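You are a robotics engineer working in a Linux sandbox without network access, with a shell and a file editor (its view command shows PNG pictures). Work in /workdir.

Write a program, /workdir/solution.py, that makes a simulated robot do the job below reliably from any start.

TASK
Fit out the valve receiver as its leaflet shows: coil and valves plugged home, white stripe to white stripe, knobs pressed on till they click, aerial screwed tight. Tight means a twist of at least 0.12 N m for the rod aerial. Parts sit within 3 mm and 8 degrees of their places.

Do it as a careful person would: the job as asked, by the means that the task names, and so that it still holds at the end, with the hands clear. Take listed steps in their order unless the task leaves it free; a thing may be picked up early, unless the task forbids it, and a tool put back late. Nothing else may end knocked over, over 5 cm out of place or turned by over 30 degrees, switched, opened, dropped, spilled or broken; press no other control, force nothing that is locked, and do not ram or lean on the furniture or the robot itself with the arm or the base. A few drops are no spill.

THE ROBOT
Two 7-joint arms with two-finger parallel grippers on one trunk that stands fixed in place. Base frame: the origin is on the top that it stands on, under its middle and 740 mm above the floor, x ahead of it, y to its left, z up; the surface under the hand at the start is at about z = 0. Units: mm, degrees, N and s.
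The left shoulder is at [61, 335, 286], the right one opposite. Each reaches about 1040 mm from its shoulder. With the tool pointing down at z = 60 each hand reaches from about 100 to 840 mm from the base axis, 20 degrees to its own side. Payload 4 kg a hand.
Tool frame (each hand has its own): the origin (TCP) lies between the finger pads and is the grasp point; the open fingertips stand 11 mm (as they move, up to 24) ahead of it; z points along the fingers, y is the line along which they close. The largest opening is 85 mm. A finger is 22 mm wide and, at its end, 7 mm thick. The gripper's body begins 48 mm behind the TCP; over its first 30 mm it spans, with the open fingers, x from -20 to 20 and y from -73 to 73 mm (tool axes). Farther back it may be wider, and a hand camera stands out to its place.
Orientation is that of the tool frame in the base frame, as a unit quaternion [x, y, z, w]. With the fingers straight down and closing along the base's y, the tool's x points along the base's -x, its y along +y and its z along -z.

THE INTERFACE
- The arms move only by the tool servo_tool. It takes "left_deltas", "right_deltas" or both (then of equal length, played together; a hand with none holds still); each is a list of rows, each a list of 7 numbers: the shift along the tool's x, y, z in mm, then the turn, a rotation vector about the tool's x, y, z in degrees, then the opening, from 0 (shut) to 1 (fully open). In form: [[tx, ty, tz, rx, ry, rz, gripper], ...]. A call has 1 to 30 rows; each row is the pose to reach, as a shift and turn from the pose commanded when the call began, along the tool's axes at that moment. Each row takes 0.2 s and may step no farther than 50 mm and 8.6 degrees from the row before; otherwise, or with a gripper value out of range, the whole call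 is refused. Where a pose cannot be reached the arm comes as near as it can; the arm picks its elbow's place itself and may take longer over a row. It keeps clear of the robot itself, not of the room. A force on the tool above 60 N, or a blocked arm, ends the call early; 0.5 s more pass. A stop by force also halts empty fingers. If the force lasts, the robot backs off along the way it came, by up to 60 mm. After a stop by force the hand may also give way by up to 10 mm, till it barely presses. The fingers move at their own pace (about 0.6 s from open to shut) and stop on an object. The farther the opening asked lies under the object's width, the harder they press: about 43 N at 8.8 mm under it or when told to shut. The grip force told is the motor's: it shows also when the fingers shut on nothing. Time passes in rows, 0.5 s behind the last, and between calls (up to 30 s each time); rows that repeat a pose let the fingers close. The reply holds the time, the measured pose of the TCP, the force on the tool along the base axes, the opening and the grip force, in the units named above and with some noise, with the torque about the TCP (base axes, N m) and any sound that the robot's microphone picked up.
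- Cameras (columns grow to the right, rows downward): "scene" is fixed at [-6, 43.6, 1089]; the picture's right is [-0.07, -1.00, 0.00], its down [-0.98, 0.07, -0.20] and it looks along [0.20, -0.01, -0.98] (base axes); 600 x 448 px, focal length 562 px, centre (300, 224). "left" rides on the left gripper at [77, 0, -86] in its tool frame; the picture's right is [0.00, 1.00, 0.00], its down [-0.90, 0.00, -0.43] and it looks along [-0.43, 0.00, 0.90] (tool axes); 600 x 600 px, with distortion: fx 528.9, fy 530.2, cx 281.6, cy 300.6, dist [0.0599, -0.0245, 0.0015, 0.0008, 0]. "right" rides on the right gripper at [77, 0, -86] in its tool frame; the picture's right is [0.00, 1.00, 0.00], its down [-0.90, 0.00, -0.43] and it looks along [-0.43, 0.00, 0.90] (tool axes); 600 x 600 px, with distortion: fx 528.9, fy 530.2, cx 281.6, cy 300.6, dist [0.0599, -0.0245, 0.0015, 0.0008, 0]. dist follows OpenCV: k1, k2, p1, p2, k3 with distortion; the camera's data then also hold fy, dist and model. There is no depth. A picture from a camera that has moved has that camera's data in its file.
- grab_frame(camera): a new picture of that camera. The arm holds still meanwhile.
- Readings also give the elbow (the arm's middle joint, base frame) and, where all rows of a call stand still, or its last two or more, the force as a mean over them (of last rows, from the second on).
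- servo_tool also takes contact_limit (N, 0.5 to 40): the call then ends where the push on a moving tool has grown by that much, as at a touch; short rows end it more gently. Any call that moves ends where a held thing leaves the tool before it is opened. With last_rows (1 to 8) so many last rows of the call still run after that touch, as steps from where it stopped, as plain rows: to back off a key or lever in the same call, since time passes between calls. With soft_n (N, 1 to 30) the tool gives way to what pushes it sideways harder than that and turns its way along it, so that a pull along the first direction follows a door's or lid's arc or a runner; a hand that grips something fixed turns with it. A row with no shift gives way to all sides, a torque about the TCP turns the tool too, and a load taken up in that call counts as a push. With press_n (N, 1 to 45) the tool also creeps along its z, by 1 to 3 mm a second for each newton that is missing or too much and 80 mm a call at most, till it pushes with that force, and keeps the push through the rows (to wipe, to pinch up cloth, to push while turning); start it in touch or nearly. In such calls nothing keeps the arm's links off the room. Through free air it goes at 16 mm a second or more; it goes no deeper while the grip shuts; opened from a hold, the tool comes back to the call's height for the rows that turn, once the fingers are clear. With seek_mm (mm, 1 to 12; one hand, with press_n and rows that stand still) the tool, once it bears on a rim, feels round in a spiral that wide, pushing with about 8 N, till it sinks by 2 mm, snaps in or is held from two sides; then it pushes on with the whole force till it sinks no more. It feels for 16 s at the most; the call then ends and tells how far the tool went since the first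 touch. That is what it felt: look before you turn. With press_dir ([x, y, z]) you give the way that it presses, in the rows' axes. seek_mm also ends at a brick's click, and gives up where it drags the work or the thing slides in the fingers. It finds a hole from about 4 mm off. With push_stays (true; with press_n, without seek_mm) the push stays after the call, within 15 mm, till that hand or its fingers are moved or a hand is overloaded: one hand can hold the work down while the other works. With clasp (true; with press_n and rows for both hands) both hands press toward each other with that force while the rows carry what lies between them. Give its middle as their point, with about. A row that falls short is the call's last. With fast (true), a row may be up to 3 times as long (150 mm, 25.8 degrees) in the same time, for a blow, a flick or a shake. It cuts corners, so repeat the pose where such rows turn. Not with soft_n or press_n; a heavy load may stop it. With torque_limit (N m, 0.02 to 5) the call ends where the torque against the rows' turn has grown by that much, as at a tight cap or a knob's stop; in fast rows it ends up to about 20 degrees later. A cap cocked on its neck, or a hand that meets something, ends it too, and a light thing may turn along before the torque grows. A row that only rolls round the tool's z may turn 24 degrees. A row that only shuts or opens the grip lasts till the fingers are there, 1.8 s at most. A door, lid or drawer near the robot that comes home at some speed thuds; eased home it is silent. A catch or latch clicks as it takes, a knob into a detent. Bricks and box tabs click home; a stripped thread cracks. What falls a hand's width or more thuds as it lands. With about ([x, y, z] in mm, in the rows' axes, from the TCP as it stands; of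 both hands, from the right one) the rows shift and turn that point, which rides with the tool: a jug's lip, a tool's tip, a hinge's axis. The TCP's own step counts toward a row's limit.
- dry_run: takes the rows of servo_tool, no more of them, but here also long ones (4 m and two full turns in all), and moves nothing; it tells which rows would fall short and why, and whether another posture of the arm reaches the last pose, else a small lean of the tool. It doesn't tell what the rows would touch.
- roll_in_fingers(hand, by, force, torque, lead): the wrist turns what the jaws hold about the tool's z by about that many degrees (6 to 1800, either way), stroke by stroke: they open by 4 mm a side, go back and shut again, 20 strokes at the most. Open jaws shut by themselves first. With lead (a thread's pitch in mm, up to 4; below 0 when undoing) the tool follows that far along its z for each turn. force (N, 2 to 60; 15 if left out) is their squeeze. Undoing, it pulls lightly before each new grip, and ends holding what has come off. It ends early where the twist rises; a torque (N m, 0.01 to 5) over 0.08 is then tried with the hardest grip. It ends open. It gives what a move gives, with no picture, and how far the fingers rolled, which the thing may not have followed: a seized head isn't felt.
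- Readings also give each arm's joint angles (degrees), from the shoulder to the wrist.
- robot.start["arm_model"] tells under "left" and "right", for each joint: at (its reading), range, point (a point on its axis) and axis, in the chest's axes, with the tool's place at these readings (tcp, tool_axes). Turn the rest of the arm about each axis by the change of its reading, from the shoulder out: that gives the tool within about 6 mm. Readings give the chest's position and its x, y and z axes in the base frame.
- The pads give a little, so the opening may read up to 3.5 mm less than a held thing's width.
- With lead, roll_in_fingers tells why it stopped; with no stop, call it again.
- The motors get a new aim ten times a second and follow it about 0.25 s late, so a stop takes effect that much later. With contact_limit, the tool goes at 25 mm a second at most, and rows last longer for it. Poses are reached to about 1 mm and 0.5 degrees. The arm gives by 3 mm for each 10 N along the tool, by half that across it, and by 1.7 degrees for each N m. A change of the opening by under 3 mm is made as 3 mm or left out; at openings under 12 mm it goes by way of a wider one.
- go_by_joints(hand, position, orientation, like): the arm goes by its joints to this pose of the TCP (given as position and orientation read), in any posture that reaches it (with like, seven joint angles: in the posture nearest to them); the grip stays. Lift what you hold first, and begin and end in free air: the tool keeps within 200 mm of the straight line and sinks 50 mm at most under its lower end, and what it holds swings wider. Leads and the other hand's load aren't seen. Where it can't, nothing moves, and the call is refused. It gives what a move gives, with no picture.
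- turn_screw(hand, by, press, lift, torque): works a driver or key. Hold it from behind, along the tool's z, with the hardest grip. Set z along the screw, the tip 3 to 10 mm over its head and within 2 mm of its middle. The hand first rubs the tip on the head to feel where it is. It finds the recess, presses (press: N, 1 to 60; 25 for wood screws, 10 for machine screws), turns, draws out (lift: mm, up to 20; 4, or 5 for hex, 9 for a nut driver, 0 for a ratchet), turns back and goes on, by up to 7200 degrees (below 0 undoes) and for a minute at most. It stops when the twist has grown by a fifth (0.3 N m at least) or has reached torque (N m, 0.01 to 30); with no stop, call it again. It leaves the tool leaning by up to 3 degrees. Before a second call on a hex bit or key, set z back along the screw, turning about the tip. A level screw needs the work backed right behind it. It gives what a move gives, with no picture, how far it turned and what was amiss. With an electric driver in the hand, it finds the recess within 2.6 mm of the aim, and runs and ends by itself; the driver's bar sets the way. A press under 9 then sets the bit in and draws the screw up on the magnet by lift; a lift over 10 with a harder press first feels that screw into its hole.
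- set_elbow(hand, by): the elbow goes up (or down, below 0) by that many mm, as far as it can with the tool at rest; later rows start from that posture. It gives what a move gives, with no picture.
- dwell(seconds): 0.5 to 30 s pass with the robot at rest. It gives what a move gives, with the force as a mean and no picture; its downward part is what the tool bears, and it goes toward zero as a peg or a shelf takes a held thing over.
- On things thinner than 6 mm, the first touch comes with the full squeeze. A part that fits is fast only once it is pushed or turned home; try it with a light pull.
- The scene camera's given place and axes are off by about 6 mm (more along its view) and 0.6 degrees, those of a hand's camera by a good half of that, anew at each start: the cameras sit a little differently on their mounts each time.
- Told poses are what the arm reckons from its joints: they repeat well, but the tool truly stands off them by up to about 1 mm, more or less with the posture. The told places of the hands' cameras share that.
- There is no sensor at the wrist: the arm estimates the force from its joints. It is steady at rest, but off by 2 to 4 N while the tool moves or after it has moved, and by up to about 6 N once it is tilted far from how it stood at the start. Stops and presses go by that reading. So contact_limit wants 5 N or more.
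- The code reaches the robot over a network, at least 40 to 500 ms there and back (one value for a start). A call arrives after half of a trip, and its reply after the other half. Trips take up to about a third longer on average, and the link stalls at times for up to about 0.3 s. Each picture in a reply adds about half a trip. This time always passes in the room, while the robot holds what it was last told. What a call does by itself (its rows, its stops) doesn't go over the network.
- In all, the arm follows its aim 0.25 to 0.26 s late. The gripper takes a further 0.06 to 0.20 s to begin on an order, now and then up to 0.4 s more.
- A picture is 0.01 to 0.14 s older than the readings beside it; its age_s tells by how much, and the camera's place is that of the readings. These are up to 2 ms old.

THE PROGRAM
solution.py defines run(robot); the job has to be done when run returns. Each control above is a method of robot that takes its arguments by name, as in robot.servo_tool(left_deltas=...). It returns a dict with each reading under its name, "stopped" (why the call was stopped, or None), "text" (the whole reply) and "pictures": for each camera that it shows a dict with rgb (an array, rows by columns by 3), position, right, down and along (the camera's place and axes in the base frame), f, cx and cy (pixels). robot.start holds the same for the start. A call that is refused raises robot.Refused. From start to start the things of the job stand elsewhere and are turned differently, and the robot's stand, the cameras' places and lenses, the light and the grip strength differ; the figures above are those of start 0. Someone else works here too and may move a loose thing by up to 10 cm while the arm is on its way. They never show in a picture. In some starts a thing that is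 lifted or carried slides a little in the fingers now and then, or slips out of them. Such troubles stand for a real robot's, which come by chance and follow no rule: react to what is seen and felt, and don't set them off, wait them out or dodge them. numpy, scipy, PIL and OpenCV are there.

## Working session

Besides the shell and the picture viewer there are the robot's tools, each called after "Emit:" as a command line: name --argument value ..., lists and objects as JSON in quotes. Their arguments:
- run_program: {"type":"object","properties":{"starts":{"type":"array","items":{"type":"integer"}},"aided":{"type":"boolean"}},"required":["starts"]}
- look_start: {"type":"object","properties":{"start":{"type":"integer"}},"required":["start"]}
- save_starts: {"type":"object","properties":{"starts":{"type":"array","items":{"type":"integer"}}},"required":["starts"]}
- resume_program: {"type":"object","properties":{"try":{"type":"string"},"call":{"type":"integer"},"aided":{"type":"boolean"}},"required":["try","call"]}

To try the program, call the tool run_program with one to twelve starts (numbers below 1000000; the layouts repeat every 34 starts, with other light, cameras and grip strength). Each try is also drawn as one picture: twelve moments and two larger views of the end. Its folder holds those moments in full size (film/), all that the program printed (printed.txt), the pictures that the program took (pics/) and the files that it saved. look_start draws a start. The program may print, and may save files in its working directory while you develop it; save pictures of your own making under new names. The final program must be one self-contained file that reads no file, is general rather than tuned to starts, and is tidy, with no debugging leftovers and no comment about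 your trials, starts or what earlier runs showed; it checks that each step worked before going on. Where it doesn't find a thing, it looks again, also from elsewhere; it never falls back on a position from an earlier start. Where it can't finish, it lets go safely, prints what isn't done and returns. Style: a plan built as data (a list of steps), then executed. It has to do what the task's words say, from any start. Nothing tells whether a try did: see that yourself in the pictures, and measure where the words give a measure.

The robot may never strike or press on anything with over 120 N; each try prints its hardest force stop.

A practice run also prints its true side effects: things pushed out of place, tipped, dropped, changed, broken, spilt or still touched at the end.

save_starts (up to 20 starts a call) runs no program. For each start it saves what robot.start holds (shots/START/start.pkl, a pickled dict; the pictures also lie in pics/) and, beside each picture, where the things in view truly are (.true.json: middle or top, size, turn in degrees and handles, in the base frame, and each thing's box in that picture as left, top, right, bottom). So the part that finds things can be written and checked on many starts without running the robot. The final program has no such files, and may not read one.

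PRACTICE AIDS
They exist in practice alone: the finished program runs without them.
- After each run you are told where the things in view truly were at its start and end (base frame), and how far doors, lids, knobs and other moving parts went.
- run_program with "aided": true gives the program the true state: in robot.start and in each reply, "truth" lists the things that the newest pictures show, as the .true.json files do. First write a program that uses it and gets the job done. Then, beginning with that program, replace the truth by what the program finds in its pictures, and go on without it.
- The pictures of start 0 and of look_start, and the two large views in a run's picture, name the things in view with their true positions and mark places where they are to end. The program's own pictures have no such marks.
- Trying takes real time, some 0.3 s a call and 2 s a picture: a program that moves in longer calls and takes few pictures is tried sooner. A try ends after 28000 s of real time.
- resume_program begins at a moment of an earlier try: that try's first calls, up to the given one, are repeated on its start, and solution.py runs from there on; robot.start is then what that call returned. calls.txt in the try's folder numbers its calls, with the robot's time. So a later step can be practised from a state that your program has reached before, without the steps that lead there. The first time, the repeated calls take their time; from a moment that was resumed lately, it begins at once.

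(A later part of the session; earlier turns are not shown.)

```bash
cd /workdir && cat dev/s3_things.py dev/s4_vision.py
```

```text
# ---------------------------------------------------------------------------------------------
# The things of the job
# ---------------------------------------------------------------------------------------------

# Middle and spread of log(red / green), log(green / blue) and log(brightness / surroundings).
COLOURS = {
    "green": ((-0.62, 0.38, -0.4), (0.28, 0.28, 0.8)),
    "red": ((0.90, 0.10, 0.0), (0.30, 0.18, 0.9)),
    "gold": ((0.28, 1.05, -0.1), (0.14, 0.33, 0.9)),
    "orange": ((0.56, 0.62, 0.0), (0.13, 0.22, 0.7)),
    "cream": ((0.07, 0.19, 0.6), (0.09, 0.11, 0.30)),
    "silver": ((0.03, 0.07, 0.3), (0.10, 0.11, 0.50)),
    "glass": ((0.01, 0.11, -0.4), (0.11, 0.14, 0.45)),
    "black": ((0.03, 0.03, -0.9), (0.13, 0.15, 0.45)),
    "brown": ((0.42, 0.16, -0.55), (0.17, 0.13, 0.45)),
    "panel": ((0.04, 0.00, -0.3), (0.11, 0.11, 0.45)),
    "tan": ((0.30, 0.33, 0.6), (0.11, 0.14, 0.50)),
    "wood": ((0.17, 0.35, 0.4), (0.09, 0.11, 0.35)),
    "beige": ((0.09, 0.18, 0.0), (0.09, 0.12, 0.50)),
    "paper": ((0.03, 0.04, 0.5), (0.09, 0.10, 0.45)),
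}


def rectangle(x, y, half_x, half_y):
    return np.array([x, y]) + np.array([(-1, -1), (1, -1), (1, 1), (-1, 1)]) * (half_x, half_y)


def circle(x, y, radius, corners=24):
    return np.array([x, y]) + radius * np.array([heading(360 * k / corners)[:2] for k in range(corners)])


def dotted(a, b, gap):
    """Points along a straight edge, and the edge's direction at each."""
    a, b = np.asarray(a, float), np.asarray(b, float)
    count = max(1, round(np.linalg.norm(b - a) / gap))
    return a + (np.arange(count)[:, None] + 0.5) / count * (b - a), np.tile(unit(b - a), (count, 1))


def joined(pieces):
    return tuple(np.vstack(column) for column in zip(*pieces))


class Drawing:
    """A thing known by level outlines (corners, height, gap between samples) and by its colours from above."""

    middle, bands = 0.0, ()

    def __init__(self, outlines, patches):
        self.patches = patches
        self.lines = joined(dotted((*a, z), (*b, z), gap) for corners, z, gap in outlines
                            for a, b in zip(corners, np.roll(corners, -1, 0)))

    def edges(self, eye):
        return self.lines


# The board's frame lies on the table under its middle, x away from the robot.
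BOARD_TOP, RACK_TOP = 9.0, 25.0
RACKS = [rectangle(0, y, 110, 24) for y in (-245, 245)]
RACK_HOLES = [(75, 245), (0, 245), (-75, 245), (75, -245), (-5, -245)]
AERIAL_PEG = (-80, -245)
BOARD = Drawing(
    [(rectangle(0, 0, 170, 380), BOARD_TOP, 6)] + [(rack, RACK_TOP, 3) for rack in RACKS]
    + [(circle(*hole, 11, 16), RACK_TOP, 3) for hole in RACK_HOLES],
    [("wood", 1.0, RACKS, []),
     ("beige", 1.0, [rectangle(0, 0, 170, 380)], [rectangle(0, 0, 140, 350)]),
     ("beige", -1.0, [rectangle(0, 0, 200, 410)], [rectangle(0, 0, 170, 380)])])
TABLE = [box((-300, -1500, -100), (1200, 1500, 0))]
BOARD_SOLIDS = [box((-170, -380, 0), (170, 380, BOARD_TOP))] + [
    box((*rack[0], 0), (*rack[2], RACK_TOP)) for rack in RACKS]
WALLS = [box((-900, 580, -100), (900, 900, 1500)), box((385, -1500, -100), (700, 900, 1500))]

# The leaflet's frame lies on the table in the middle of its lower edge; it leans back along x.
LEAFLET_PATCHES = [("paper", 1.0, [rectangle(5, 0, 5, 210)], []),
                   ("paper", -1.0, [rectangle(-8, 0, 5, 210)], []),
                   ("paper", -0.5, [rectangle(5, side * 232, 5, 16) for side in (-1, 1)], [])]
LEAFLET_SOLIDS = [box((0, -214, 0), (8, 214, 335)).moved(shift(-2) @ turn(y=35))]

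# The cabinet's frame lies level with the tops of the sockets, x along their row and y to the back.
CABINET_TOP, PANEL = 88.0, -14.5
SOCKETS = [(x, 33.0) for x in (-124.0, -62.0, 0.0, 62.0, 124.0)]
PINS = [(-6, -6, 2.0), (6, -6, 2.0), (-6, 6, 1.55), (6, 6, 1.55)]
SHAFTS, STUD = [(-100.0, -37.0), (30.0, -37.0)], (124.0, -41.0)
CABINET = Drawing(
    [(rectangle(*socket, 18, 18), 0, 2) for socket in SOCKETS]
    + [(rectangle(x, y - 14, 2, 4), 0, 1) for x, y in SOCKETS]
    + [(circle(x + dx, y + dy, r + 0.2, 12), 0, 1) for x, y in SOCKETS for dx, dy, r in PINS]
    + [(rectangle(radius, 0, 2, 0.5) @ turn(z=angle)[:2, :2].T + shaft, PANEL, 3)
       for shaft, radius in zip(SHAFTS, (18.5, 27.5)) for angle in range(-45, 226, 15)]
    + [(circle(*STUD, 11), -9, 1.5), (rectangle(0, -1, 158.6, 69), -16, 4)],
    [("panel", 1.0, [rectangle(0, 0, 156, 66)], [rectangle(*socket, 22, 22) for socket in SOCKETS]),
     ("panel", -1.0, [rectangle(0, 0, 190, 100)], [rectangle(0, 0, 164, 74)]),
     ("panel", -0.5, [rectangle(*socket, 16, 16) for socket in SOCKETS] + [circle(*STUD, 10)], []),
     ("tan", 0.5, [rectangle(*socket, 16, 16) for socket in SOCKETS], [])])
CABINET_SOLIDS = ([box((-166, -77, -90), (166, 76, PANEL), 1)]
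                  + [box((x - 18, y - 18, PANEL), (x + 18, y + 18, 0)) for x, y in SOCKETS]
                  + [rod((*post, PANEL), (*post, -3), 4) for post in SHAFTS + [STUD]])


@dataclass(frozen=True, eq=False)
class Part:
    """A part to be fitted: a solid of revolution about z, its foot at 0 and its white stripe towards -y."""

    name: str
    kind: str
    profile: tuple  # height, radius and whether the corner there shows as a line
    bands: tuple  # from, to and colour
    seat: tuple  # where its foot ends up, in the cabinet's frame
    crown: float  # how far down the fingertips reach when it is held from above
    waist: float  # the height at which it is held from the side and leaves its crown free
    keyed: bool = False

    @property
    def length(self):
        return self.profile[-1][0]

    @property
    def middle(self):
        return self.length / 2

    def radius(self, heights):
        heights_known, radii, _ = np.array(self.profile, float).T
        return np.interp(heights, heights_known + 1e-6 * np.arange(len(radii)), radii, left=0, right=0)

    def width(self, low, high):
        return 2 * self.radius(np.linspace(low, high, 40)).max()

    def solids(self):
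        cuts = np.linspace(0, self.length, math.ceil(self.length / 26) + 1)
        solids = [box((-9, -9, -12), (9, 9, 4), 4)] if self.kind == "valve" else []
        for low, high in zip(cuts, cuts[1:]):
            radius = self.width(low + 0.1, high - 0.1) / 2
            solids.append(box((-radius, -radius, low - 2 * (low > 0)), (radius, radius, high), min(radius, 10)))
        return solids

    def balls(self):
        """Points on the part's surface."""
        heights = np.linspace(0.01, self.length - 0.01, 12)
        rings = [np.c_[circle(0, 0, self.radius(z), 12), np.full(12, z), np.zeros(12)] for z in heights]
        return np.vstack(rings + ([[(x, y, -10, r) for x, y, r in PINS]] if self.kind == "valve" else []))

    def patches(self, upright):
        """Its colours from above, as it stands on its foot or lies along x."""
        def shape(low, high, grown):
            if upright:
                return circle(0, 0, self.width(low, high) / 2 + grown)
            heights = np.linspace(low + 0.1, high - 0.1, 16)
            side = np.c_[np.linspace(low - grown, high + grown, 16) - self.middle, self.radius(heights) + grown]
            return np.vstack([side, side[::-1] * (1, -1)])

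        bands = self.bands[-1:] if upright else self.bands
        return ([(colour, 1 / len(bands), [shape(low, high, -2)], []) for low, high, colour in bands]
                + [(bands[0][2], -0.5, [shape(*bands[0][:2], 12)], [shape(*bands[0][:2], 4)]),
                   ("edge", 1.0, [shape(0, self.length, 0)], [])])

    def edges(self, eye):
        """Points and directions of the outline and the creases that show from the eye."""
        heights, radii, creased = np.array(self.profile, float).T
        far, towards = math.hypot(*eye[:2]), math.degrees(math.atan2(eye[1], eye[0]))
        outwards, upwards = (unit(np.c_[np.diff(heights), np.diff(radii)]) * (1, -1)).T
        pieces = []
        for k, (z, r) in enumerate(zip(heights[:-1], radii[:-1])):
            grazing = (r - upwards[k] * (eye[2] - z) / outwards[k]) / far if outwards[k] > 0.2 else 2
            if abs(grazing) < 1:
                for side in (-1, 1):
                    out = heading(towards + side * math.degrees(math.acos(grazing)))
                    pieces.append(dotted(r * out + z * UP, radii[k + 1] * out + heights[k + 1] * UP, 2))
            if k and r > 0:
                out = np.c_[circle(0, 0, 1, round(3 * r)), np.zeros(round(3 * r))]
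                below, above = (outwards[j] * (out @ eye - r) + upwards[j] * (eye[2] - z) > 0 for j in (k - 1, k))
                out = out[below | above if creased[k] else below != above]
                pieces.append((r * out + z * UP, np.cross(UP, out)))
        if self.keyed:
            for (x, y, r), side in itertools.product(PINS, (-1, 1)):
                at = (x, y, 0) + side * r * unit(np.cross(UP, eye - (x, y, 0)))
                pieces.append(dotted(at - 8 * UP, at - UP, 1.5))
            if -eye[1] > 0.45 * far + 15:
                pieces += [dotted((x, -15, 4), (x, -15, 21), 1) for x in (-2, 2)]
        points, directions = joined(pieces)
        rays = points[:, None] + unit(eye - points)[:, None] * np.geomspace(1.5, 70, 12)[:, None]
        free = (np.hypot(rays[..., 0], rays[..., 1]) >= self.radius(rays[..., 2]) - 0.25).all(1)
        return points[free], directions[free]


def valve(name, socket, body, bands, crown):
    foot = ((0, 0, 0), (0, 13.8, 1), (0.8, 14.5, 0), (23.5, 14.5, 1))
    return Part(name, "valve", foot + body, bands, (*SOCKETS[socket], 0), crown, 11)


def knob(name, shaft, radius, colour):
    profile = ((0, 0, 0), (0, radius, 0), (17, radius, 0), (20, radius - 2.5, 1), (20, 0, 0))
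    return Part(name, "knob", profile, ((0, 20, colour),), (*SHAFTS[shaft], -12), 6, 10)


TUBE = ((27, 15, 0), (70, 15, 0), (80, 10, 0), (84, 0, 0))
COIL = valve("green coil", 0, ((23.5, 15.2, 0), (28, 15.2, 1), (28.1, 16, 0), (63.9, 16, 0), (64, 15.2, 1),
                               (69, 15.2, 0), (69, 18, 1), (73, 18, 1), (73, 0, 0)),
             ((0, 28, "brown"), (28, 64, "green")), 27)
RED = valve("red valve", 1, TUBE, ((0, 24, "black"), (24, 80, "red")), 36)
GOLD = valve("gold valve", 2, TUBE, ((0, 24, "black"), (24, 80, "gold")), 36)
SILVER = valve("silver valve", 3, ((38, 17.5, 0), (54, 18, 0), (64, 15.5, 0), (74, 11, 0), (88, 11, 0), (92, 8, 0),
                                   (94, 0, 0)), ((0, 24, "black"), (24, 90, "silver")), 33)
CLEAR = valve("clear valve", 4, ((72, 21, 0), (94, 15, 0), (102, 0, 0)), ((0, 24, "brown"), (24, 96, "glass")), 54)
CREAM_KNOB = knob("cream knob", 0, 14, "cream")
ORANGE_KNOB = knob("orange knob", 1, 23, "orange")
AERIAL = Part("rod aerial", "aerial",
              ((0, 0, 0), (0, 12, 0), (16, 12, 1), (22, 3.5, 1), (116, 3.5, 0), (119, 5, 0), (122, 5, 0), (125, 2, 0),
               (125, 0, 0)), ((0, 21, "gold"),), (*STUD, -9), 76, 45)
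PARTS = [COIL, RED, GOLD, SILVER, CLEAR, CREAM_KNOB, ORANGE_KNOB, AERIAL]


# ---------------------------------------------------------------------------------------------
# Vision
# ---------------------------------------------------------------------------------------------

ALL_ROUND = unit([way for way in itertools.product((-1, 0, 1), repeat=3) if any(way)])


class View:
    """A picture with its camera's pose, and with the depth of whatever is known to block the sight."""

    def __init__(self, camera, picture, mount):
        self.camera, self.rgb = camera, picture["rgb"].astype(np.float32)
        self.pose = frame(picture["position"], picture["along"], picture["right"]) @ mount
        self.focal = np.array([picture["f"], picture.get("fy", picture["f"])])
        self.centre = np.array([picture["cx"], picture["cy"]])
        self.distortion = picture.get("dist", np.zeros(5))
        self.blocked = np.full(self.rgb.shape[:2], np.inf, np.float32)
        self.tones = self.tones_of(self.rgb)

    @staticmethod
    def tones_of(rgb):
        red, green, blue = np.log(cv2.GaussianBlur(rgb, (0, 0), 0.8) + 8).transpose(2, 0, 1)
        light = (red + green + blue) / 3
        small = cv2.resize(light, None, fx=0.125, fy=0.125, interpolation=cv2.INTER_AREA)
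        around = cv2.medianBlur((small * 45).astype(np.uint8), 23).astype(np.float32) / 45
        return np.dstack([red - green, green - blue, light - cv2.resize(around, light.shape[::-1])])

    def at(self, place):
        view = copy.copy(self)
        view.pose = place
        return view

    def behind(self, solids):
        """The same view, with the solids hiding what lies behind them."""
        view = copy.copy(self)
        view.blocked = self.blocked.copy()
        for solid in moved(solids, inverse(self.pose)):
            points = (solid.grid(80.0)[:, None] + (solid.radius + 1) * ALL_ROUND).reshape(-1, 3)
            points = points[points[:, 2] > 15]
            if len(points) > 2:
                hull = cv2.convexHull(self.pixels(points).astype(np.int32))
                covered = cv2.fillConvexPoly(np.zeros(view.blocked.shape, np.uint8), hull, 1) > 0
                view.blocked[covered] = np.minimum(view.blocked[covered], points[:, 2].min())
        return view

    def pixels(self, local):
        k1, k2, p1, p2, k3 = self.distortion
        flat = local[..., :2] / np.maximum(local[..., 2:], 1.0)
        x, y = np.clip(flat[..., 0], -1, 1), np.clip(flat[..., 1], -1, 1)
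        r2 = x * x + y * y
        bend = np.stack([2 * p1 * x * y + p2 * (r2 + 2 * x * x), 2 * p2 * x * y + p1 * (r2 + 2 * y * y)], -1)
        return (flat * (1 + r2 * (k1 + r2 * (k2 + r2 * k3)))[..., None] + bend) * self.focal + self.centre

    def sees(self, points):
        """The pixels of the points, and which of them are in sight."""
        local = apply(inverse(self.pose), points)
        pixels = self.pixels(local)
        inner = np.clip(pixels, 3, np.array(self.rgb.shape[1::-1]) - 4)
        column, row = np.moveaxis(inner.astype(int), -1, 0)
        return pixels, (inner == pixels).all(-1) & (local[..., 2] > 15) & (local[..., 2] < self.blocked[row, column])


def sample(image, pixels):
    grid = pixels.reshape(len(pixels), -1, 2).astype(np.float32)
    values = cv2.remap(image, grid, None, cv2.INTER_LINEAR, borderMode=cv2.BORDER_REPLICATE)
    return values.reshape(*pixels.shape[:-1], 3)


def resemblance(tones, colour):
    middle, spread = np.array(COLOURS[colour], np.float32)
    return np.exp(-0.5 * (((tones - middle) / spread) ** 2).sum(-1))


def edge_field(layers):
    """The squared slope of a picture as complex numbers, which tell an edge's direction but not its sense."""
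    down, right = np.gradient(np.atleast_3d(layers), axis=(0, 1))
    return ((down + 1j * right) ** 2).sum(-1)


def search(patches, views, height, yaws, cell, count):
    """The level poses at which a pattern of patches best matches the views, laid flat at a height."""
    y, x = np.meshgrid(np.arange(-760, 680, cell), np.arange(-40, 700, cell))
    maps, looks = dict.fromkeys((colour for colour, *_ in patches), 0), 0
    for view in views:
        pixels, seen = view.sees(np.dstack([x, y, np.full(x.shape, height)]))
        tones, looks = sample(view.tones, pixels), looks + seen
        for colour in maps:
            if colour == "edge":
                edges = edge_field(tones)
                maps[colour] = maps[colour] + seen * edges / (np.abs(edges) + 0.004)
            else:
                maps[colour] = maps[colour] + seen * resemblance(tones, colour)
    maps = {colour: (values / np.maximum(looks, 1)).astype(np.complex64) for colour, values in maps.items()}
    half = math.ceil(max(np.linalg.norm(np.vstack(inner), axis=1).max() for _, _, inner, _ in patches) / cell) + 2
    best, best_yaw = np.full(x.shape, -9, np.float32), np.zeros(x.shape)
    for yaw in yaws:
        kernels = dict.fromkeys(maps, 0)
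        for colour, weight, inner, without in patches:
            mask = np.zeros((2 * half + 1,) * 2, np.uint8)
            for corners, value in [(corners, 255) for corners in inner] + [(corners, 0) for corners in without]:
                cells = (corners @ turn(z=yaw)[:2, :2].T / cell + half)[:, ::-1]
                cv2.fillPoly(mask, [np.round(cells * 16).astype(np.int32)], value, cv2.LINE_AA, 4)
            kernel = edge_field(cv2.GaussianBlur(mask / 255, (0, 0), 0.7)) if colour == "edge" else mask / 255
            kernels[colour] = kernels[colour] + weight * kernel / np.abs(kernel).sum()
        score = sum(cv2.filter2D(side(maps[colour]), -1, side(kernel), borderType=cv2.BORDER_CONSTANT)
                    for colour, kernel in kernels.items() for side in (np.real, np.imag) if side(kernel).any())
        best_yaw[score > best], best = yaw, np.maximum(score, best)
    found = []
    while len(found) < count and best.max() > 0.15:
        peak = np.unravel_index(best.argmax(), best.shape)
        found.append(shift(x[peak], y[peak], height) @ turn(z=best_yaw[peak]))
        best[np.hypot(x - x[peak], y - y[peak]) < 16] = -9
    return found


def edges_near(view, pixels, normals, reach):
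    """Along each normal: where the picture has edges, and how clear they are."""
    steps = np.arange(-reach - 2.0, reach + 3)
    beside = np.array([-1.5, 0, 1.5])[:, None] * (normals[:, ::-1] * (1, -1))[:, None, None]
    line = sample(view.rgb, pixels[:, None, None] + steps[:, None, None] * normals[:, None, None] + beside).mean(2)
    slope = np.linalg.norm(line[:, 2:] - line[:, :-2], axis=2)
    before, here, after = slope[:, :-2], slope[:, 1:-1], slope[:, 2:]
    peak = (here >= before) & (here > after)
    places = steps[2:-2] + peak * 0.5 * (before - after) / np.minimum(before - 2 * here + after, -1e-6)
    contrast = (here / (line[:, 2:-2].mean(2) + 40)) ** 2
    return places, peak * contrast / (contrast + 0.12 ** 2)


@dataclass
class Fit:
    pose: np.ndarray
    support: float  # the share of the outline in sight that lies on edges of the pictures
    views: list  # the views, their cameras corrected
    mounts: dict  # the correction of each camera


def fit(shape, start, views, slack, loose=(0.0, 0.0), blurs=(3.0, 1.5, 0.7, 0.35)):
    """Move a shape till its outline lies on the edges in the views.

    slack tells how far it may shift and turn about its own axes, loose how far the cameras may.
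    """
    cameras = sorted({view.camera for view in views}) if loose[0] else []
    spread = np.r_[slack, np.tile(np.repeat(loose, 3), len(cameras))] + 1e-4
    change, hits = np.zeros(len(spread)), np.zeros(1)

    def shape_pose(x):
        return start @ shift(z=shape.middle) @ nudge(x) @ shift(z=-shape.middle)

    def mount(camera, x):
        return nudge(x[6 + 6 * cameras.index(camera):]) if cameras else np.eye(4)

    def pixels_of(view, points, x):
        return view.pixels(apply(inverse(view.pose @ mount(view.camera, x)) @ shape_pose(x), points))

    for blur in blurs:
        groups = []
        for view in views:
            local = view.at(inverse(shape_pose(change)) @ view.pose @ mount(view.camera, change))
            points, directions = shape.edges(local.pose[:3, 3])
            pixels, seen = local.sees(points)
            if seen.sum() < 12:
                continue
            points, pixels = points[seen], pixels[seen]
            normals = unit(pixels_of(view, points + 0.2 * directions[seen], change) - pixels)[:, ::-1] * (1, -1)
            width = max(0.9, blur * view.focal[0] / np.median(np.linalg.norm(points - local.pose[:3, 3], axis=1)))
            slopes = np.column_stack([((pixels_of(view, points, change + 0.05 * step) - pixels) * normals).sum(1)
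                                      for step in np.eye(len(change))]) / 0.05
            groups.append((slopes, width, *edges_near(view, pixels, normals, int(2.5 * width) + 1)))
        if not groups:
            return Fit(start, 0.0, views, {})
        origin = change.copy()
        for _ in range(15):
            matrix, pull, hits = np.diag(spread ** -2), -change / spread ** 2, []
            for slopes, width, places, clarity in groups:
                offsets = places - (slopes @ (change - origin))[:, None]
                weights = clarity * np.exp(-0.5 * (offsets / width) ** 2)
                trust = 1 / (weights.sum(1) + 0.3) / (2 * width) ** 2
                matrix += slopes.T @ (slopes * (trust * weights.sum(1))[:, None])
                pull += slopes.T @ (trust * (weights * offsets).sum(1))
                hits.append(weights.max(1))
            change = change + np.linalg.solve(matrix, pull)
        hits = np.concatenate(hits)
    return Fit(shape_pose(change), hits.sum() / (len(hits) + 15),
               [view.at(view.pose @ mount(view.camera, change)) for view in views],
               {camera: mount(camera, change) for camera in cameras})


def colour_match(part, place, views):
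    """How well a part at this pose shows its colours, from 0 to 1."""
    scores = []
    for low, high, colour in part.bands:
        rings = [np.c_[circle(0, 0, 0.6 * part.radius(z)), np.full(24, z)] for z in np.linspace(low + 3, high - 3, 8)]
        points, values = np.vstack(rings), []
        for view in views:
            local = view.at(inverse(place) @ view.pose)
            pixels, seen = local.sees(points)
            if colour == part.bands[-1][2] or abs(unit(local.pose[:3, 3])[2]) < 0.7:
                values += list(resemblance(sample(view.tones, pixels), colour)[seen])
        if len(values) > 40:
            scores.append(np.mean(values))
    return float(np.prod(scores) ** (1 / len(scores))) if scores else 0.0


def stripe_azimuth(place, views):
    """Where the white stripe stands on a valve's foot, in degrees about its axis, or None."""
    ring = circle(0, 0, 14.9, 360)
    points = np.dstack([np.tile(ring[:, None], (1, 8, 1)), np.tile(np.linspace(5, 19, 8), (360, 1))])
    total, weights = np.zeros(360), np.full(360, 0.05)
    for view in views:
        local = view.at(inverse(place) @ view.pose)
        pixels, seen = local.sees(points)
        light = np.log(np.median(sample(view.rgb, pixels).min(2), 1) + 15)
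        stands_out = np.minimum(np.roll(light, 4), np.roll(light, -4)) - np.maximum(np.roll(light, 13),
                                                                                    np.roll(light, -13))
        facing = np.clip((unit(local.pose[:2, 3] - ring) * unit(ring)).sum(1) - 0.35, 0, None) * seen.mean(1)
        total, weights = total + facing * stands_out, weights + facing
    score = total / weights
    best = int(score.argmax())
    off = wrap(np.arange(360) - best)
    if score[best] < max(0.25, 1.5 * score[np.abs(off) > 20].max()):
        return None
    return best + off[(np.abs(off) < 8) & (score > score[best] / 2)].mean()
```

```bash
cd /workdir && cat dev/s5_scene.py dev/s6_hand.py dev/s7_grasp.py
```

```text
# ---------------------------------------------------------------------------------------------
# What is known about the table
# ---------------------------------------------------------------------------------------------

PART_SEEN, OUTLINE_SEEN = 0.26, 0.5


class Trouble(Exception):
    """Something did not go as planned."""


def upright(place):
    return place[2, 2] > 0.8


def judge(part, guess, views):
    """How convincingly the views show a part near the guess, and its pose there."""
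    slack = (4, 4, 4, 2, 2, 0) if upright(guess) else (5, 4, 4, 8, 6, 0)
    found = fit(part, guess, views, slack, blurs=(3, 1.5, 0.8))
    return found.support * colour_match(part, found.pose, views) ** 0.5, found.pose


class Scene:
    """The poses of the things, as they were last seen."""

    def __init__(self):
        self.board = self.leaflet = self.cabinet = None
        self.loose, self.seated = {}, []

    def seat(self, part):
        return self.cabinet @ shift(*part.seat)

    def part_solids(self, without=None):
        places = {**self.loose, **{part: self.seat(part) for part in self.seated}}
        return [solid for part in places if part is not without for solid in moved(part.solids, places[part])]

    def solids(self, without=None):
        if self.cabinet is None:
            return moved(TABLE, shift(z=190))
        return (TABLE + moved(BOARD_SOLIDS + WALLS, self.board) + moved(LEAFLET_SOLIDS, self.leaflet)
                + moved(CABINET_SOLIDS, self.cabinet) + self.part_solids(without))

    def find_board(self, views):
        fits = [fit(BOARD, guess @ shift(z=-20), views, (8, 8, 0, 0, 0, 2), (2, 0.3), (5, 3, 1.5, 0.7))
                for guess in search(BOARD.patches, views, 20, range(-12, 13, 2), 4, 2)]
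        best = max(fits, key=lambda found: found.support, default=None)
        leaflets = search(LEAFLET_PATCHES, views, 4, range(-8, 9), 3, 1)
        if best is None or best.support < OUTLINE_SEEN or not leaflets:
            return False
        self.board, self.leaflet = best.pose, shift(z=-4) @ leaflets[0]
        return True

    def fit_cabinet(self, guess, views, slack, loose, blurs):
        seated = [solid for part in self.seated for solid in moved(part.solids, guess @ shift(*part.seat))]
        return fit(CABINET, guess, [view.behind(seated) for view in views], slack, loose, blurs)

    def find_cabinet(self, views):
        fits = [self.fit_cabinet(guess @ shift(x, 0, CABINET_TOP - 80) @ turn(z=flip), views,
                                 (6, 6, 2, 1, 1, 3), (2, 0.3), (4, 2, 1, 0.5))
                for guess in search(CABINET.patches, views, 80, range(0, 360, 4), 4, 1)
                for flip in (0, 180) for x in (-12, 0, 12)]
        best = max(fits, key=lambda found: found.support, default=None)
        if best is None or best.support < OUTLINE_SEEN:
            return False
        self.cabinet = best.pose
        return True

    def confirm_cabinet(self, views):
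        found = self.fit_cabinet(self.cabinet, views, (3, 3, 0.7, 0.3, 0.3, 1), (0, 0), (3, 1.5, 0.7, 0.35))
        if found.support >= OUTLINE_SEEN:
            self.cabinet = found.pose
        return found.support >= OUTLINE_SEEN

    def clear_of_others(self, part, views):
        others = (moved(CABINET_SOLIDS[:1], self.cabinet) + moved(LEAFLET_SOLIDS, self.leaflet) + MAST[:2]
                  + self.part_solids(part))
        return [view.behind(others) for view in views]

    def guesses(self, part, views, floor):
        """Poses in which the part may rest on a surface at this height."""
        lying = search(part.patches(False), views, floor + part.width(0, part.length) / 2, range(0, 360, 10), 2.5, 4)
        band, foot = 0.8 * part.bands[-1][1], floor + (0 if part.kind == "knob" else 14)
        standing = search(part.patches(True), views, foot + band, [0], 2.5, 3)
        return ([guess @ turn(y=90) @ shift(z=-part.middle) for guess in lying]
                + [guess @ shift(z=-band) for guess in standing])

    def find(self, part, views, floors=(BOARD_TOP,)):
        """Search the views for a loose part."""
        views = self.clear_of_others(part, views)
        guesses = [guess for floor in floors for guess in self.guesses(part, views, floor)]
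        if part.kind != "knob":
            guesses += [self.board @ shift(*hole, RACK_TOP) for hole in RACK_HOLES + [AERIAL_PEG]]
        score, place = max((judge(part, guess, views) for guess in guesses), key=lambda found: found[0],
                           default=(0, None))
        if score >= PART_SEEN:
            self.loose[part] = judge(part, place, views)[1]
        return score >= PART_SEEN

    def confirm(self, part, views):
        """Whether the part still shows where it was; its pose is brought up to date."""
        score, place = judge(part, self.loose[part], self.clear_of_others(part, views))
        if score >= PART_SEEN:
            self.loose[part] = place
        return score >= PART_SEEN

    def refresh(self, views):
        """Follow up the loose parts that are in full sight, and the cabinet."""
        outline = apply(self.cabinet, CABINET.lines[0])
        if views[0].sees(outline)[1].mean() > 0.3 and not self.confirm_cabinet(views):
            self.find_cabinet(views)
        for part in list(self.loose):
            view, = self.clear_of_others(part, views[:1])
            if view.sees(apply(self.loose[part], part.balls[:, :3]))[1].mean() > 0.8 and not self.confirm(part, views):
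                self.find(part, views)


# ---------------------------------------------------------------------------------------------
# Moving a hand
# ---------------------------------------------------------------------------------------------

CRUISE = 220.0  # above everything that stands on the table
SWIVELS = (0, 25, -25, 50, -50)


def aimed(eye, along, up):
    """The tool's pose at which its camera stands at the eye and looks along a direction."""
    return frame(eye, along, np.cross(along, up)) @ inverse(CAMERA)


class Hand:
    """One arm with its gripper, its camera and what it holds."""

    def __init__(self, robot, side, scene):
        self.robot, self.side, self.scene = robot, side, scene
        self.arm = Arm(robot.start["arm_model"][side], np.array(robot.start["chest position"]))
        self.sign = 1 if side == "left" else -1
        self.other, self.mount, self.opening = None, np.eye(4), FULL_OPENING
        self.part, self.hold = None, None  # what it holds, and that thing's pose in the tool's frame
        self.read(robot.start)

    def read(self, reply):
        self.pose = pose(reply[f"{self.side}_position"],
                         Rotation.from_quat(reply[f"{self.side}_orientation"]).as_matrix())
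        self.joints = np.array(reply[f"{self.side}_joint angles"])
        self.width, self.twist = reply[f"{self.side}_grip_width"], reply[f"{self.side}_ft_torque"][2]

    def command(self, name, **arguments):
        """Give the robot an order; returns the text of its reply."""
        try:
            reply = getattr(self.robot, name)(**arguments)
        except self.robot.Refused as refusal:
            raise Trouble(f"the {self.side} arm refused a move: {refusal}") from refusal
        for hand in (self, self.other):
            hand.read(reply)
            if hand.part and hand.width < 0.5 * hand.part.width(hand.part.crown, hand.part.crown + 30):
                part, hand.part = hand.part, None
                raise Trouble(f"the {part.name} slipped out of the {hand.side} hand")
        return reply["text"]

    def look(self):
        view = View(self.side, self.robot.grab_frame(camera=self.side)["pictures"][self.side], self.mount)
        return view.behind(moved(finger_solids(self.width), self.pose) + self.other.solids(with_part=False))

    def solids(self, with_part=True):
        load = moved(self.part.solids, self.hold) if self.part and with_part else []
        return (self.arm.base() + self.arm.links(self.joints)
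                + moved(finger_solids(self.width) + PALM + load, self.pose))

    def body(self):
        """The balls that move with the tool, in its frame."""
        rows = hand_balls(round(self.width))
        return np.vstack([rows, placed(self.part.balls, self.hold)]) if self.part else rows

    def surroundings(self, without=None):
        return self.scene.solids(without) + MAST + self.arm.base() + self.other.solids()

    def links_clear(self, joints, solids):
        return clearance(balls(self.arm.links(joints)), solids, 10) > 5

    def posture(self, goals, solids):
        """Joint angles for the first of the goals from which the arm can go on through the others, or None."""
        for swivel in SWIVELS:
            joints = first = self.arm.posture(goals[0], swivel)
            for goal in goals[1:]:
                if self.arm.allows(joints):
                    joints = self.arm.follow(goal, joints) if self.arm.reaches(goal) else None
            if self.arm.allows(joints) and self.links_clear(first, solids) and self.links_clear(joints, solids):
                return first
        return None

    def beyond_own_arm(self):
        return self.scene.solids() + MAST + self.other.solids()

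    def raised(self, place, height=CRUISE):
        """The pose straight above, at which the hand and its load are no lower than the height."""
        rows = placed(self.body(), place)
        return shift(z=max(0.0, height - (rows[:, 2] - rows[:, 3]).min())) @ place

    def free_between(self, start, end):
        """Whether the arm can go evenly by its joints from one posture to another."""
        steps = np.linspace(start, end, 3 + int(np.abs(end - start)[:6].max() / 2 + abs(end[6] - start[6]) / 10))
        gaps = clearance(placed(self.body(), [self.arm.forward(joints)[0] for joints in steps]), self.surroundings(), 20)
        solids = self.beyond_own_arm()
        return (gaps.min() > min(gaps[0], gaps[-1], 20) - 2
                and all(self.links_clear(joints, solids) for joints in steps[3::4]))

    def route(self, stops, onward):
        """Postures for the stops if the way through them is free, else None."""
        postures, solids = [self.joints], self.beyond_own_arm()
        for stop in stops:
            joints = self.posture([stop, *onward] if stop is stops[-1] else [stop], solids)
            if joints is None or not self.free_between(postures[-1], joints):
                return None
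            postures.append(joints)
        return postures[1:]

    def travel(self, goal, onward=()):
        """Go through free air to a pose from which the onward ones can be reached, over the top if need be."""
        ways = [[]] + [way for height in (CRUISE, CRUISE + 60) for here, there in
                       [(self.raised(self.pose, height), self.raised(goal, height))]
                       for way in ([there], [here], [here, there], [here, self.rest()], [here, self.rest(), there])]
        for way in ways:
            postures = self.route(way + [goal], onward)
            if postures is not None:
                break
        else:
            raise Trouble(f"the {self.side} arm finds no free way")
        for stop, joints in zip(way + [goal], postures):
            if np.abs(joints - self.joints).max() > 1.5:
                self.command("go_by_joints", hand=self.side, position=stop[:3, 3].tolist(), like=joints.tolist(),
                             orientation=Rotation.from_matrix(stop[:3, :3]).as_quat().tolist())
        self.settle(goal, 3.0)

    def rest(self):
        place = (340, 330 * self.sign, 0) if self.scene.board is None else apply(self.scene.board,
                                                                                (-10, 420 * self.sign, 0))
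        return pointing_down(place + 330 * UP, self.arm.outward(place))

    def park(self):
        if apart(self.pose, self.rest())[0] > 20:
            self.travel(self.rest())

    def rows(self, rows, **options):
        rows = [[*map(float, row), self.opening / FULL_OPENING] for row in rows]
        return self.command("servo_tool", **{f"{self.side}_deltas": rows}, **options)

    def slide(self, goal, step=35.0, **options):
        """Go straight to a pose, by so many mm in each row."""
        way = inverse(self.pose) @ goal
        distance, angle = apart(self.pose, goal)
        count = min(29, max(1, math.ceil(distance / step), math.ceil(angle / 6)))
        shares = np.r_[np.arange(1, count + 1) / count, 1]
        return self.rows(shares[:, None] * np.r_[way[:3, 3], rotation_vector(way)], **options)

    def settle(self, goal, tolerance=0.7, step=35.0):
        """Go straight to a pose and make sure of being there."""
        for _ in range(3):
            distance, angle = apart(self.pose, goal)
            if distance < tolerance and angle < tolerance:
                return
            if "stopped" in self.slide(goal, step):
                break
        if max(apart(self.pose, goal)) > max(tolerance, 2.5):
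            raise Trouble(f"the {self.side} hand did not get where it should")

    def touch_down(self, goal, step=5.0, force=6.0):
        """Go straight towards a pose till something is touched; returns how far short of it the hand is."""
        self.slide(goal, step, contact_limit=force)
        return apart(self.pose, goal)[0]

    def press(self, direction, force, **options):
        """Press along a direction of the base frame; returns whether something snapped home."""
        return "snap" in self.rows(np.zeros((6, 6)), press_n=force,
                                   press_dir=(direction @ self.pose[:3, :3]).tolist(), **options)

    def set_jaws(self, opening):
        if opening != self.opening:
            self.opening = min(opening, FULL_OPENING)
            self.rows(np.zeros((1, 6)))

    def grip(self, part, place, width):
        """Shut the fingers on a part that should be so wide between them."""
        self.set_jaws(0)
        if not width - 6 < self.width < width + 4 or self.width < 3:
            self.set_jaws(width + 14)
            raise Trouble(f"the {self.side} hand did not get hold of the {part.name}")
        self.part, self.hold = part, inverse(self.pose) @ place
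        height, centred = self.held_at(), (1, 0, 1)
        self.hold = frame(apply(self.hold, height * UP) * centred, self.hold[:3, 2] * centred,
                          self.hold[:3, 0]) @ shift(z=-height)

    def held_at(self):
        """The height on the held part that is nearest to the pads."""
        return (apply(inverse(self.hold), (0, 0, fingertip(self.width) - 11)))[2]

    def release(self, spare=12.0):
        self.part = None
        self.set_jaws(self.width + spare)

    def withdraw(self, back=60.0):
        """Back out along the fingers, and rise above the things on the table."""
        if clearance(placed(self.body(), self.pose), self.surroundings()) < 25 and back:
            self.slide(self.pose @ shift(z=-back))
        self.slide(self.raised(self.pose))


# ---------------------------------------------------------------------------------------------
# Choosing where and how to hold
# ---------------------------------------------------------------------------------------------

APPROACH = 60.0
STAGE = np.array([350.0, 0.0, 275.0])  # where the hands meet


@dataclass
class Grasp:
    hand: Hand
    tool: np.ndarray
    width: float
    opening: float
    cost: float

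    def above(self):
        """Where the straight approach along the fingers begins."""
        return self.tool @ shift(z=-APPROACH)

    def hover(self):
        return shift(z=max(30.0, CRUISE + 25 - self.above()[2, 3])) @ self.above()


def grip_pose(height, azimuth, pitch, depth, width):
    """The tool's pose on a part: from above at pitch 0, from the side at 90, the tips so deep past its axis."""
    return shift(z=height) @ turn(z=azimuth) @ turn(y=180 + pitch) @ shift(z=depth - fingertip(width))


def crown_grip(part, azimuth, pitch=0.0):
    width = part.width(part.crown, part.crown + 37)
    return grip_pose(part.crown + 8, azimuth, pitch, 8, width), width


def grips_on(part, place, anywhere):
    """Ways to hold a resting part: their awkwardness, the tool's pose and the width between the pads."""
    if upright(place):
        for azimuth, pitch in itertools.product(range(0, 360, 15), (0, 8, -8, 16, -16, 24, -24)):
            grip, width = crown_grip(part, azimuth, pitch)
            yield abs(pitch) / 2, place @ grip, width
        return
    place = frame(place[:3, 3], place[:3, 2], UP)
    heights = np.arange(6, part.length - 12, 12) if anywhere else part.waist + np.array([0, -4, 3])
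    for height, roll, lean, side, depth in itertools.product(heights, (0, 12, -12, 24, -24, 36, -36),
                                                             (0, 12, -12, 24, -24, 36, -36), (0, 1), (10, 7, 4)):
        width = part.width(height - 11, height + 11)
        grip = grip_pose(height, roll + 180 * side, (90 + lean) * (1 - 2 * side), depth, width)
        off = abs(height - part.middle) / 10 if anywhere else abs(height - part.waist) / 3
        yield off + (abs(roll) + abs(lean)) / 6 + (10 - depth) / 2 + (1 - side), place @ grip, width


def crowding(gap, wanted):
    """The cost of having less room than is wanted; without end where there is none."""
    return np.where(gap > 0.7, 30 * np.clip(1 - gap / wanted, 0, 1) ** 2, np.inf)


def best_grasp(scene, part, hands, anywhere, failed):
    """The least awkward grasp on a loose part that one of the hands can reach with room to spare, or None."""
    floor = TABLE + moved(BOARD_SOLIDS[:1], scene.board)
    things = scene.solids(part)[2:] + MAST + hands[0].arm.base() + hands[0].other.arm.base()
    itself = moved(part.solids, scene.loose[part])
    grasps = []
    for width, group in itertools.groupby(sorted(grips_on(part, scene.loose[part], anywhere), key=lambda g: g[2]),
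                                          key=lambda g: g[2]):
        costs, tools, _ = map(np.array, zip(*group))
        shut = placed(hand_balls(round(width)), tools)
        costs = costs + crowding(clearance(shut, floor, 4), 3.0)
        costs = costs + crowding(clearance(placed(balls(PALM), tools), itself, 6), 5.0)
        tools, costs = tools[costs < np.inf], costs[costs < np.inf]
        for spare in (20, 13, 8) if len(tools) else ():
            body = placed(hand_balls(round(width + spare)), tools)
            totals = (costs + 60 / spare + crowding(clearance(body, things, 10), 8.0)
                      + crowding(clearance(body, floor, 4), 2.0))
            grasps += [Grasp(hand, tool, width, width + spare, total + reach_cost(hand, tool))
                       for hand in hands for tool, total, near in zip(tools, totals, hand.arm.reaches(tools))
                       if near and total < np.inf]
    best = None
    for grasp in sorted(grasps, key=lambda grasp: grasp.cost)[:600]:
        if best and grasp.cost > best.cost:
            break
        if any(hand is grasp.hand and max(apart(tool, grasp.tool)) < 13 for hand, tool in failed):
            continue
        way = ([between(grasp.tool, grasp.above(), share) for share in (0.15, 0.3, 0.6, 1)]
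               + [between(grasp.above(), grasp.hover(), share) for share in (0.25, 0.5, 1)]
               + [shift(z=rise) @ grasp.tool for rise in (12, 25, 50, 100)])
        grasp.cost += crowding(clearance(placed(hand_balls(round(grasp.opening)), way), things, 10).min(), 8.0)
        if grasp.cost < (best.cost if best else np.inf) and grasp.hand.posture(
                [grasp.hover(), grasp.above(), grasp.tool], scene.solids() + MAST + other_at_rest(grasp.hand)) is not None:
            best = grasp
    return best


def reach_cost(hand, tool):
    """Prefers the nearer arm, and the grasp that the hand is already set for."""
    near = np.linalg.norm(tool[:2, 3] - hand.pose[:2, 3]) < 150 and hand.pose[2, 3] < CRUISE + 60
    return np.linalg.norm(tool[:3, 3] - hand.arm.shoulder) / 60 + (apart(hand.pose, tool)[1] / 12 if near else 0)


def other_at_rest(hand):
    return resting_solids(hand.other, tuple(np.round(hand.other.rest()[:2, 3], -1)))


@functools.lru_cache(maxsize=8)
def resting_solids(hand, _place):
    return (hand.arm.base() + hand.arm.links(hand.arm.posture(hand.rest()))
            + moved(finger_solids(FULL_OPENING) + PALM, hand.rest()))


def meetings(giver):
    """Poses of the giver at which the two hands would stand in a V, the held part's crown towards the taker."""
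    fingers, crown = inverse(giver.hold)[:3, 2], -UP
    part_v = frame(giver.held_at() * UP, fingers - crown, fingers + crown + 1e-3 * inverse(giver.hold)[:3, 1])
    for swing, lean in sorted(itertools.product((0, 15, -15), repeat=2), key=lambda pair: np.abs(pair).sum()):
        stage_v = frame(STAGE, (0, -giver.sign, 0), -UP) @ turn(x=swing) @ turn(y=lean)
        yield stage_v @ inverse(part_v) @ inverse(giver.hold)


def taking(giver, giver_pose):
    """The best grasp on the crown of the part that the giver holds at this pose, or None."""
    taker, part, place = giver.other, giver.part, giver_pose @ giver.hold
    hand = moved(finger_solids(giver.width) + PALM, giver_pose)
    grasps = []
    for azimuth in range(0, 360, 15):
        grip, width = crown_grip(part, azimuth)
        grasp = Grasp(taker, place @ grip, width, width + 24, 0)
        way = [grasp.tool @ shift(z=-back) for back in (0, 15, 30, 60)]
        gap = min(clearance(placed(hand_balls(round(opening)), way), hand, 20).min()
                  for opening in (width, grasp.opening))
        grasp.cost = crowding(gap, 15.0) + angle_between(grasp.tool[:3, 0], (1, 0, 0)) / 10
        grasps.append(grasp)
    solids = giver.scene.solids() + MAST
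    return next((grasp for grasp in sorted(grasps, key=lambda grasp: grasp.cost) if grasp.cost < np.inf
                 and taker.posture([grasp.tool @ shift(z=-part.length - 15), grasp.tool], solids) is not None), None)


def seat_pose(hand, height=0.0):
    """The tool's pose for putting the held part in its place, turned so as to have the most room."""
    part, scene, choices = hand.part, hand.scene, []
    others = scene.part_solids() + moved(LEAFLET_SOLIDS, scene.leaflet) + MAST + hand.arm.base()
    for yaw in [0] if part.kind == "valve" else range(0, 360, 10):
        tool = scene.seat(part) @ turn(z=yaw) @ inverse(hand.hold)
        way = [shift(z=rise) @ tool for rise in (0, 15, 30, 60, 90)]
        gap = clearance(placed(hand_balls(round(hand.width + 12)), way), others, 15).min()
        choices.append((30 * (1 - gap / 15) + abs(wrap(hand.arm.outward(tool[:3, 3]) - math.degrees(
            math.atan2(tool[1, 0], tool[0, 0])))) / 40, yaw, tool))
    for _, yaw, tool in sorted(choices, key=lambda choice: choice[0]):
        if hand.posture([shift(z=height) @ tool, tool], hand.beyond_own_arm()) is not None:
            return yaw
    raise Trouble(f"the {hand.side} arm does not reach the place of the {part.name}")
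```

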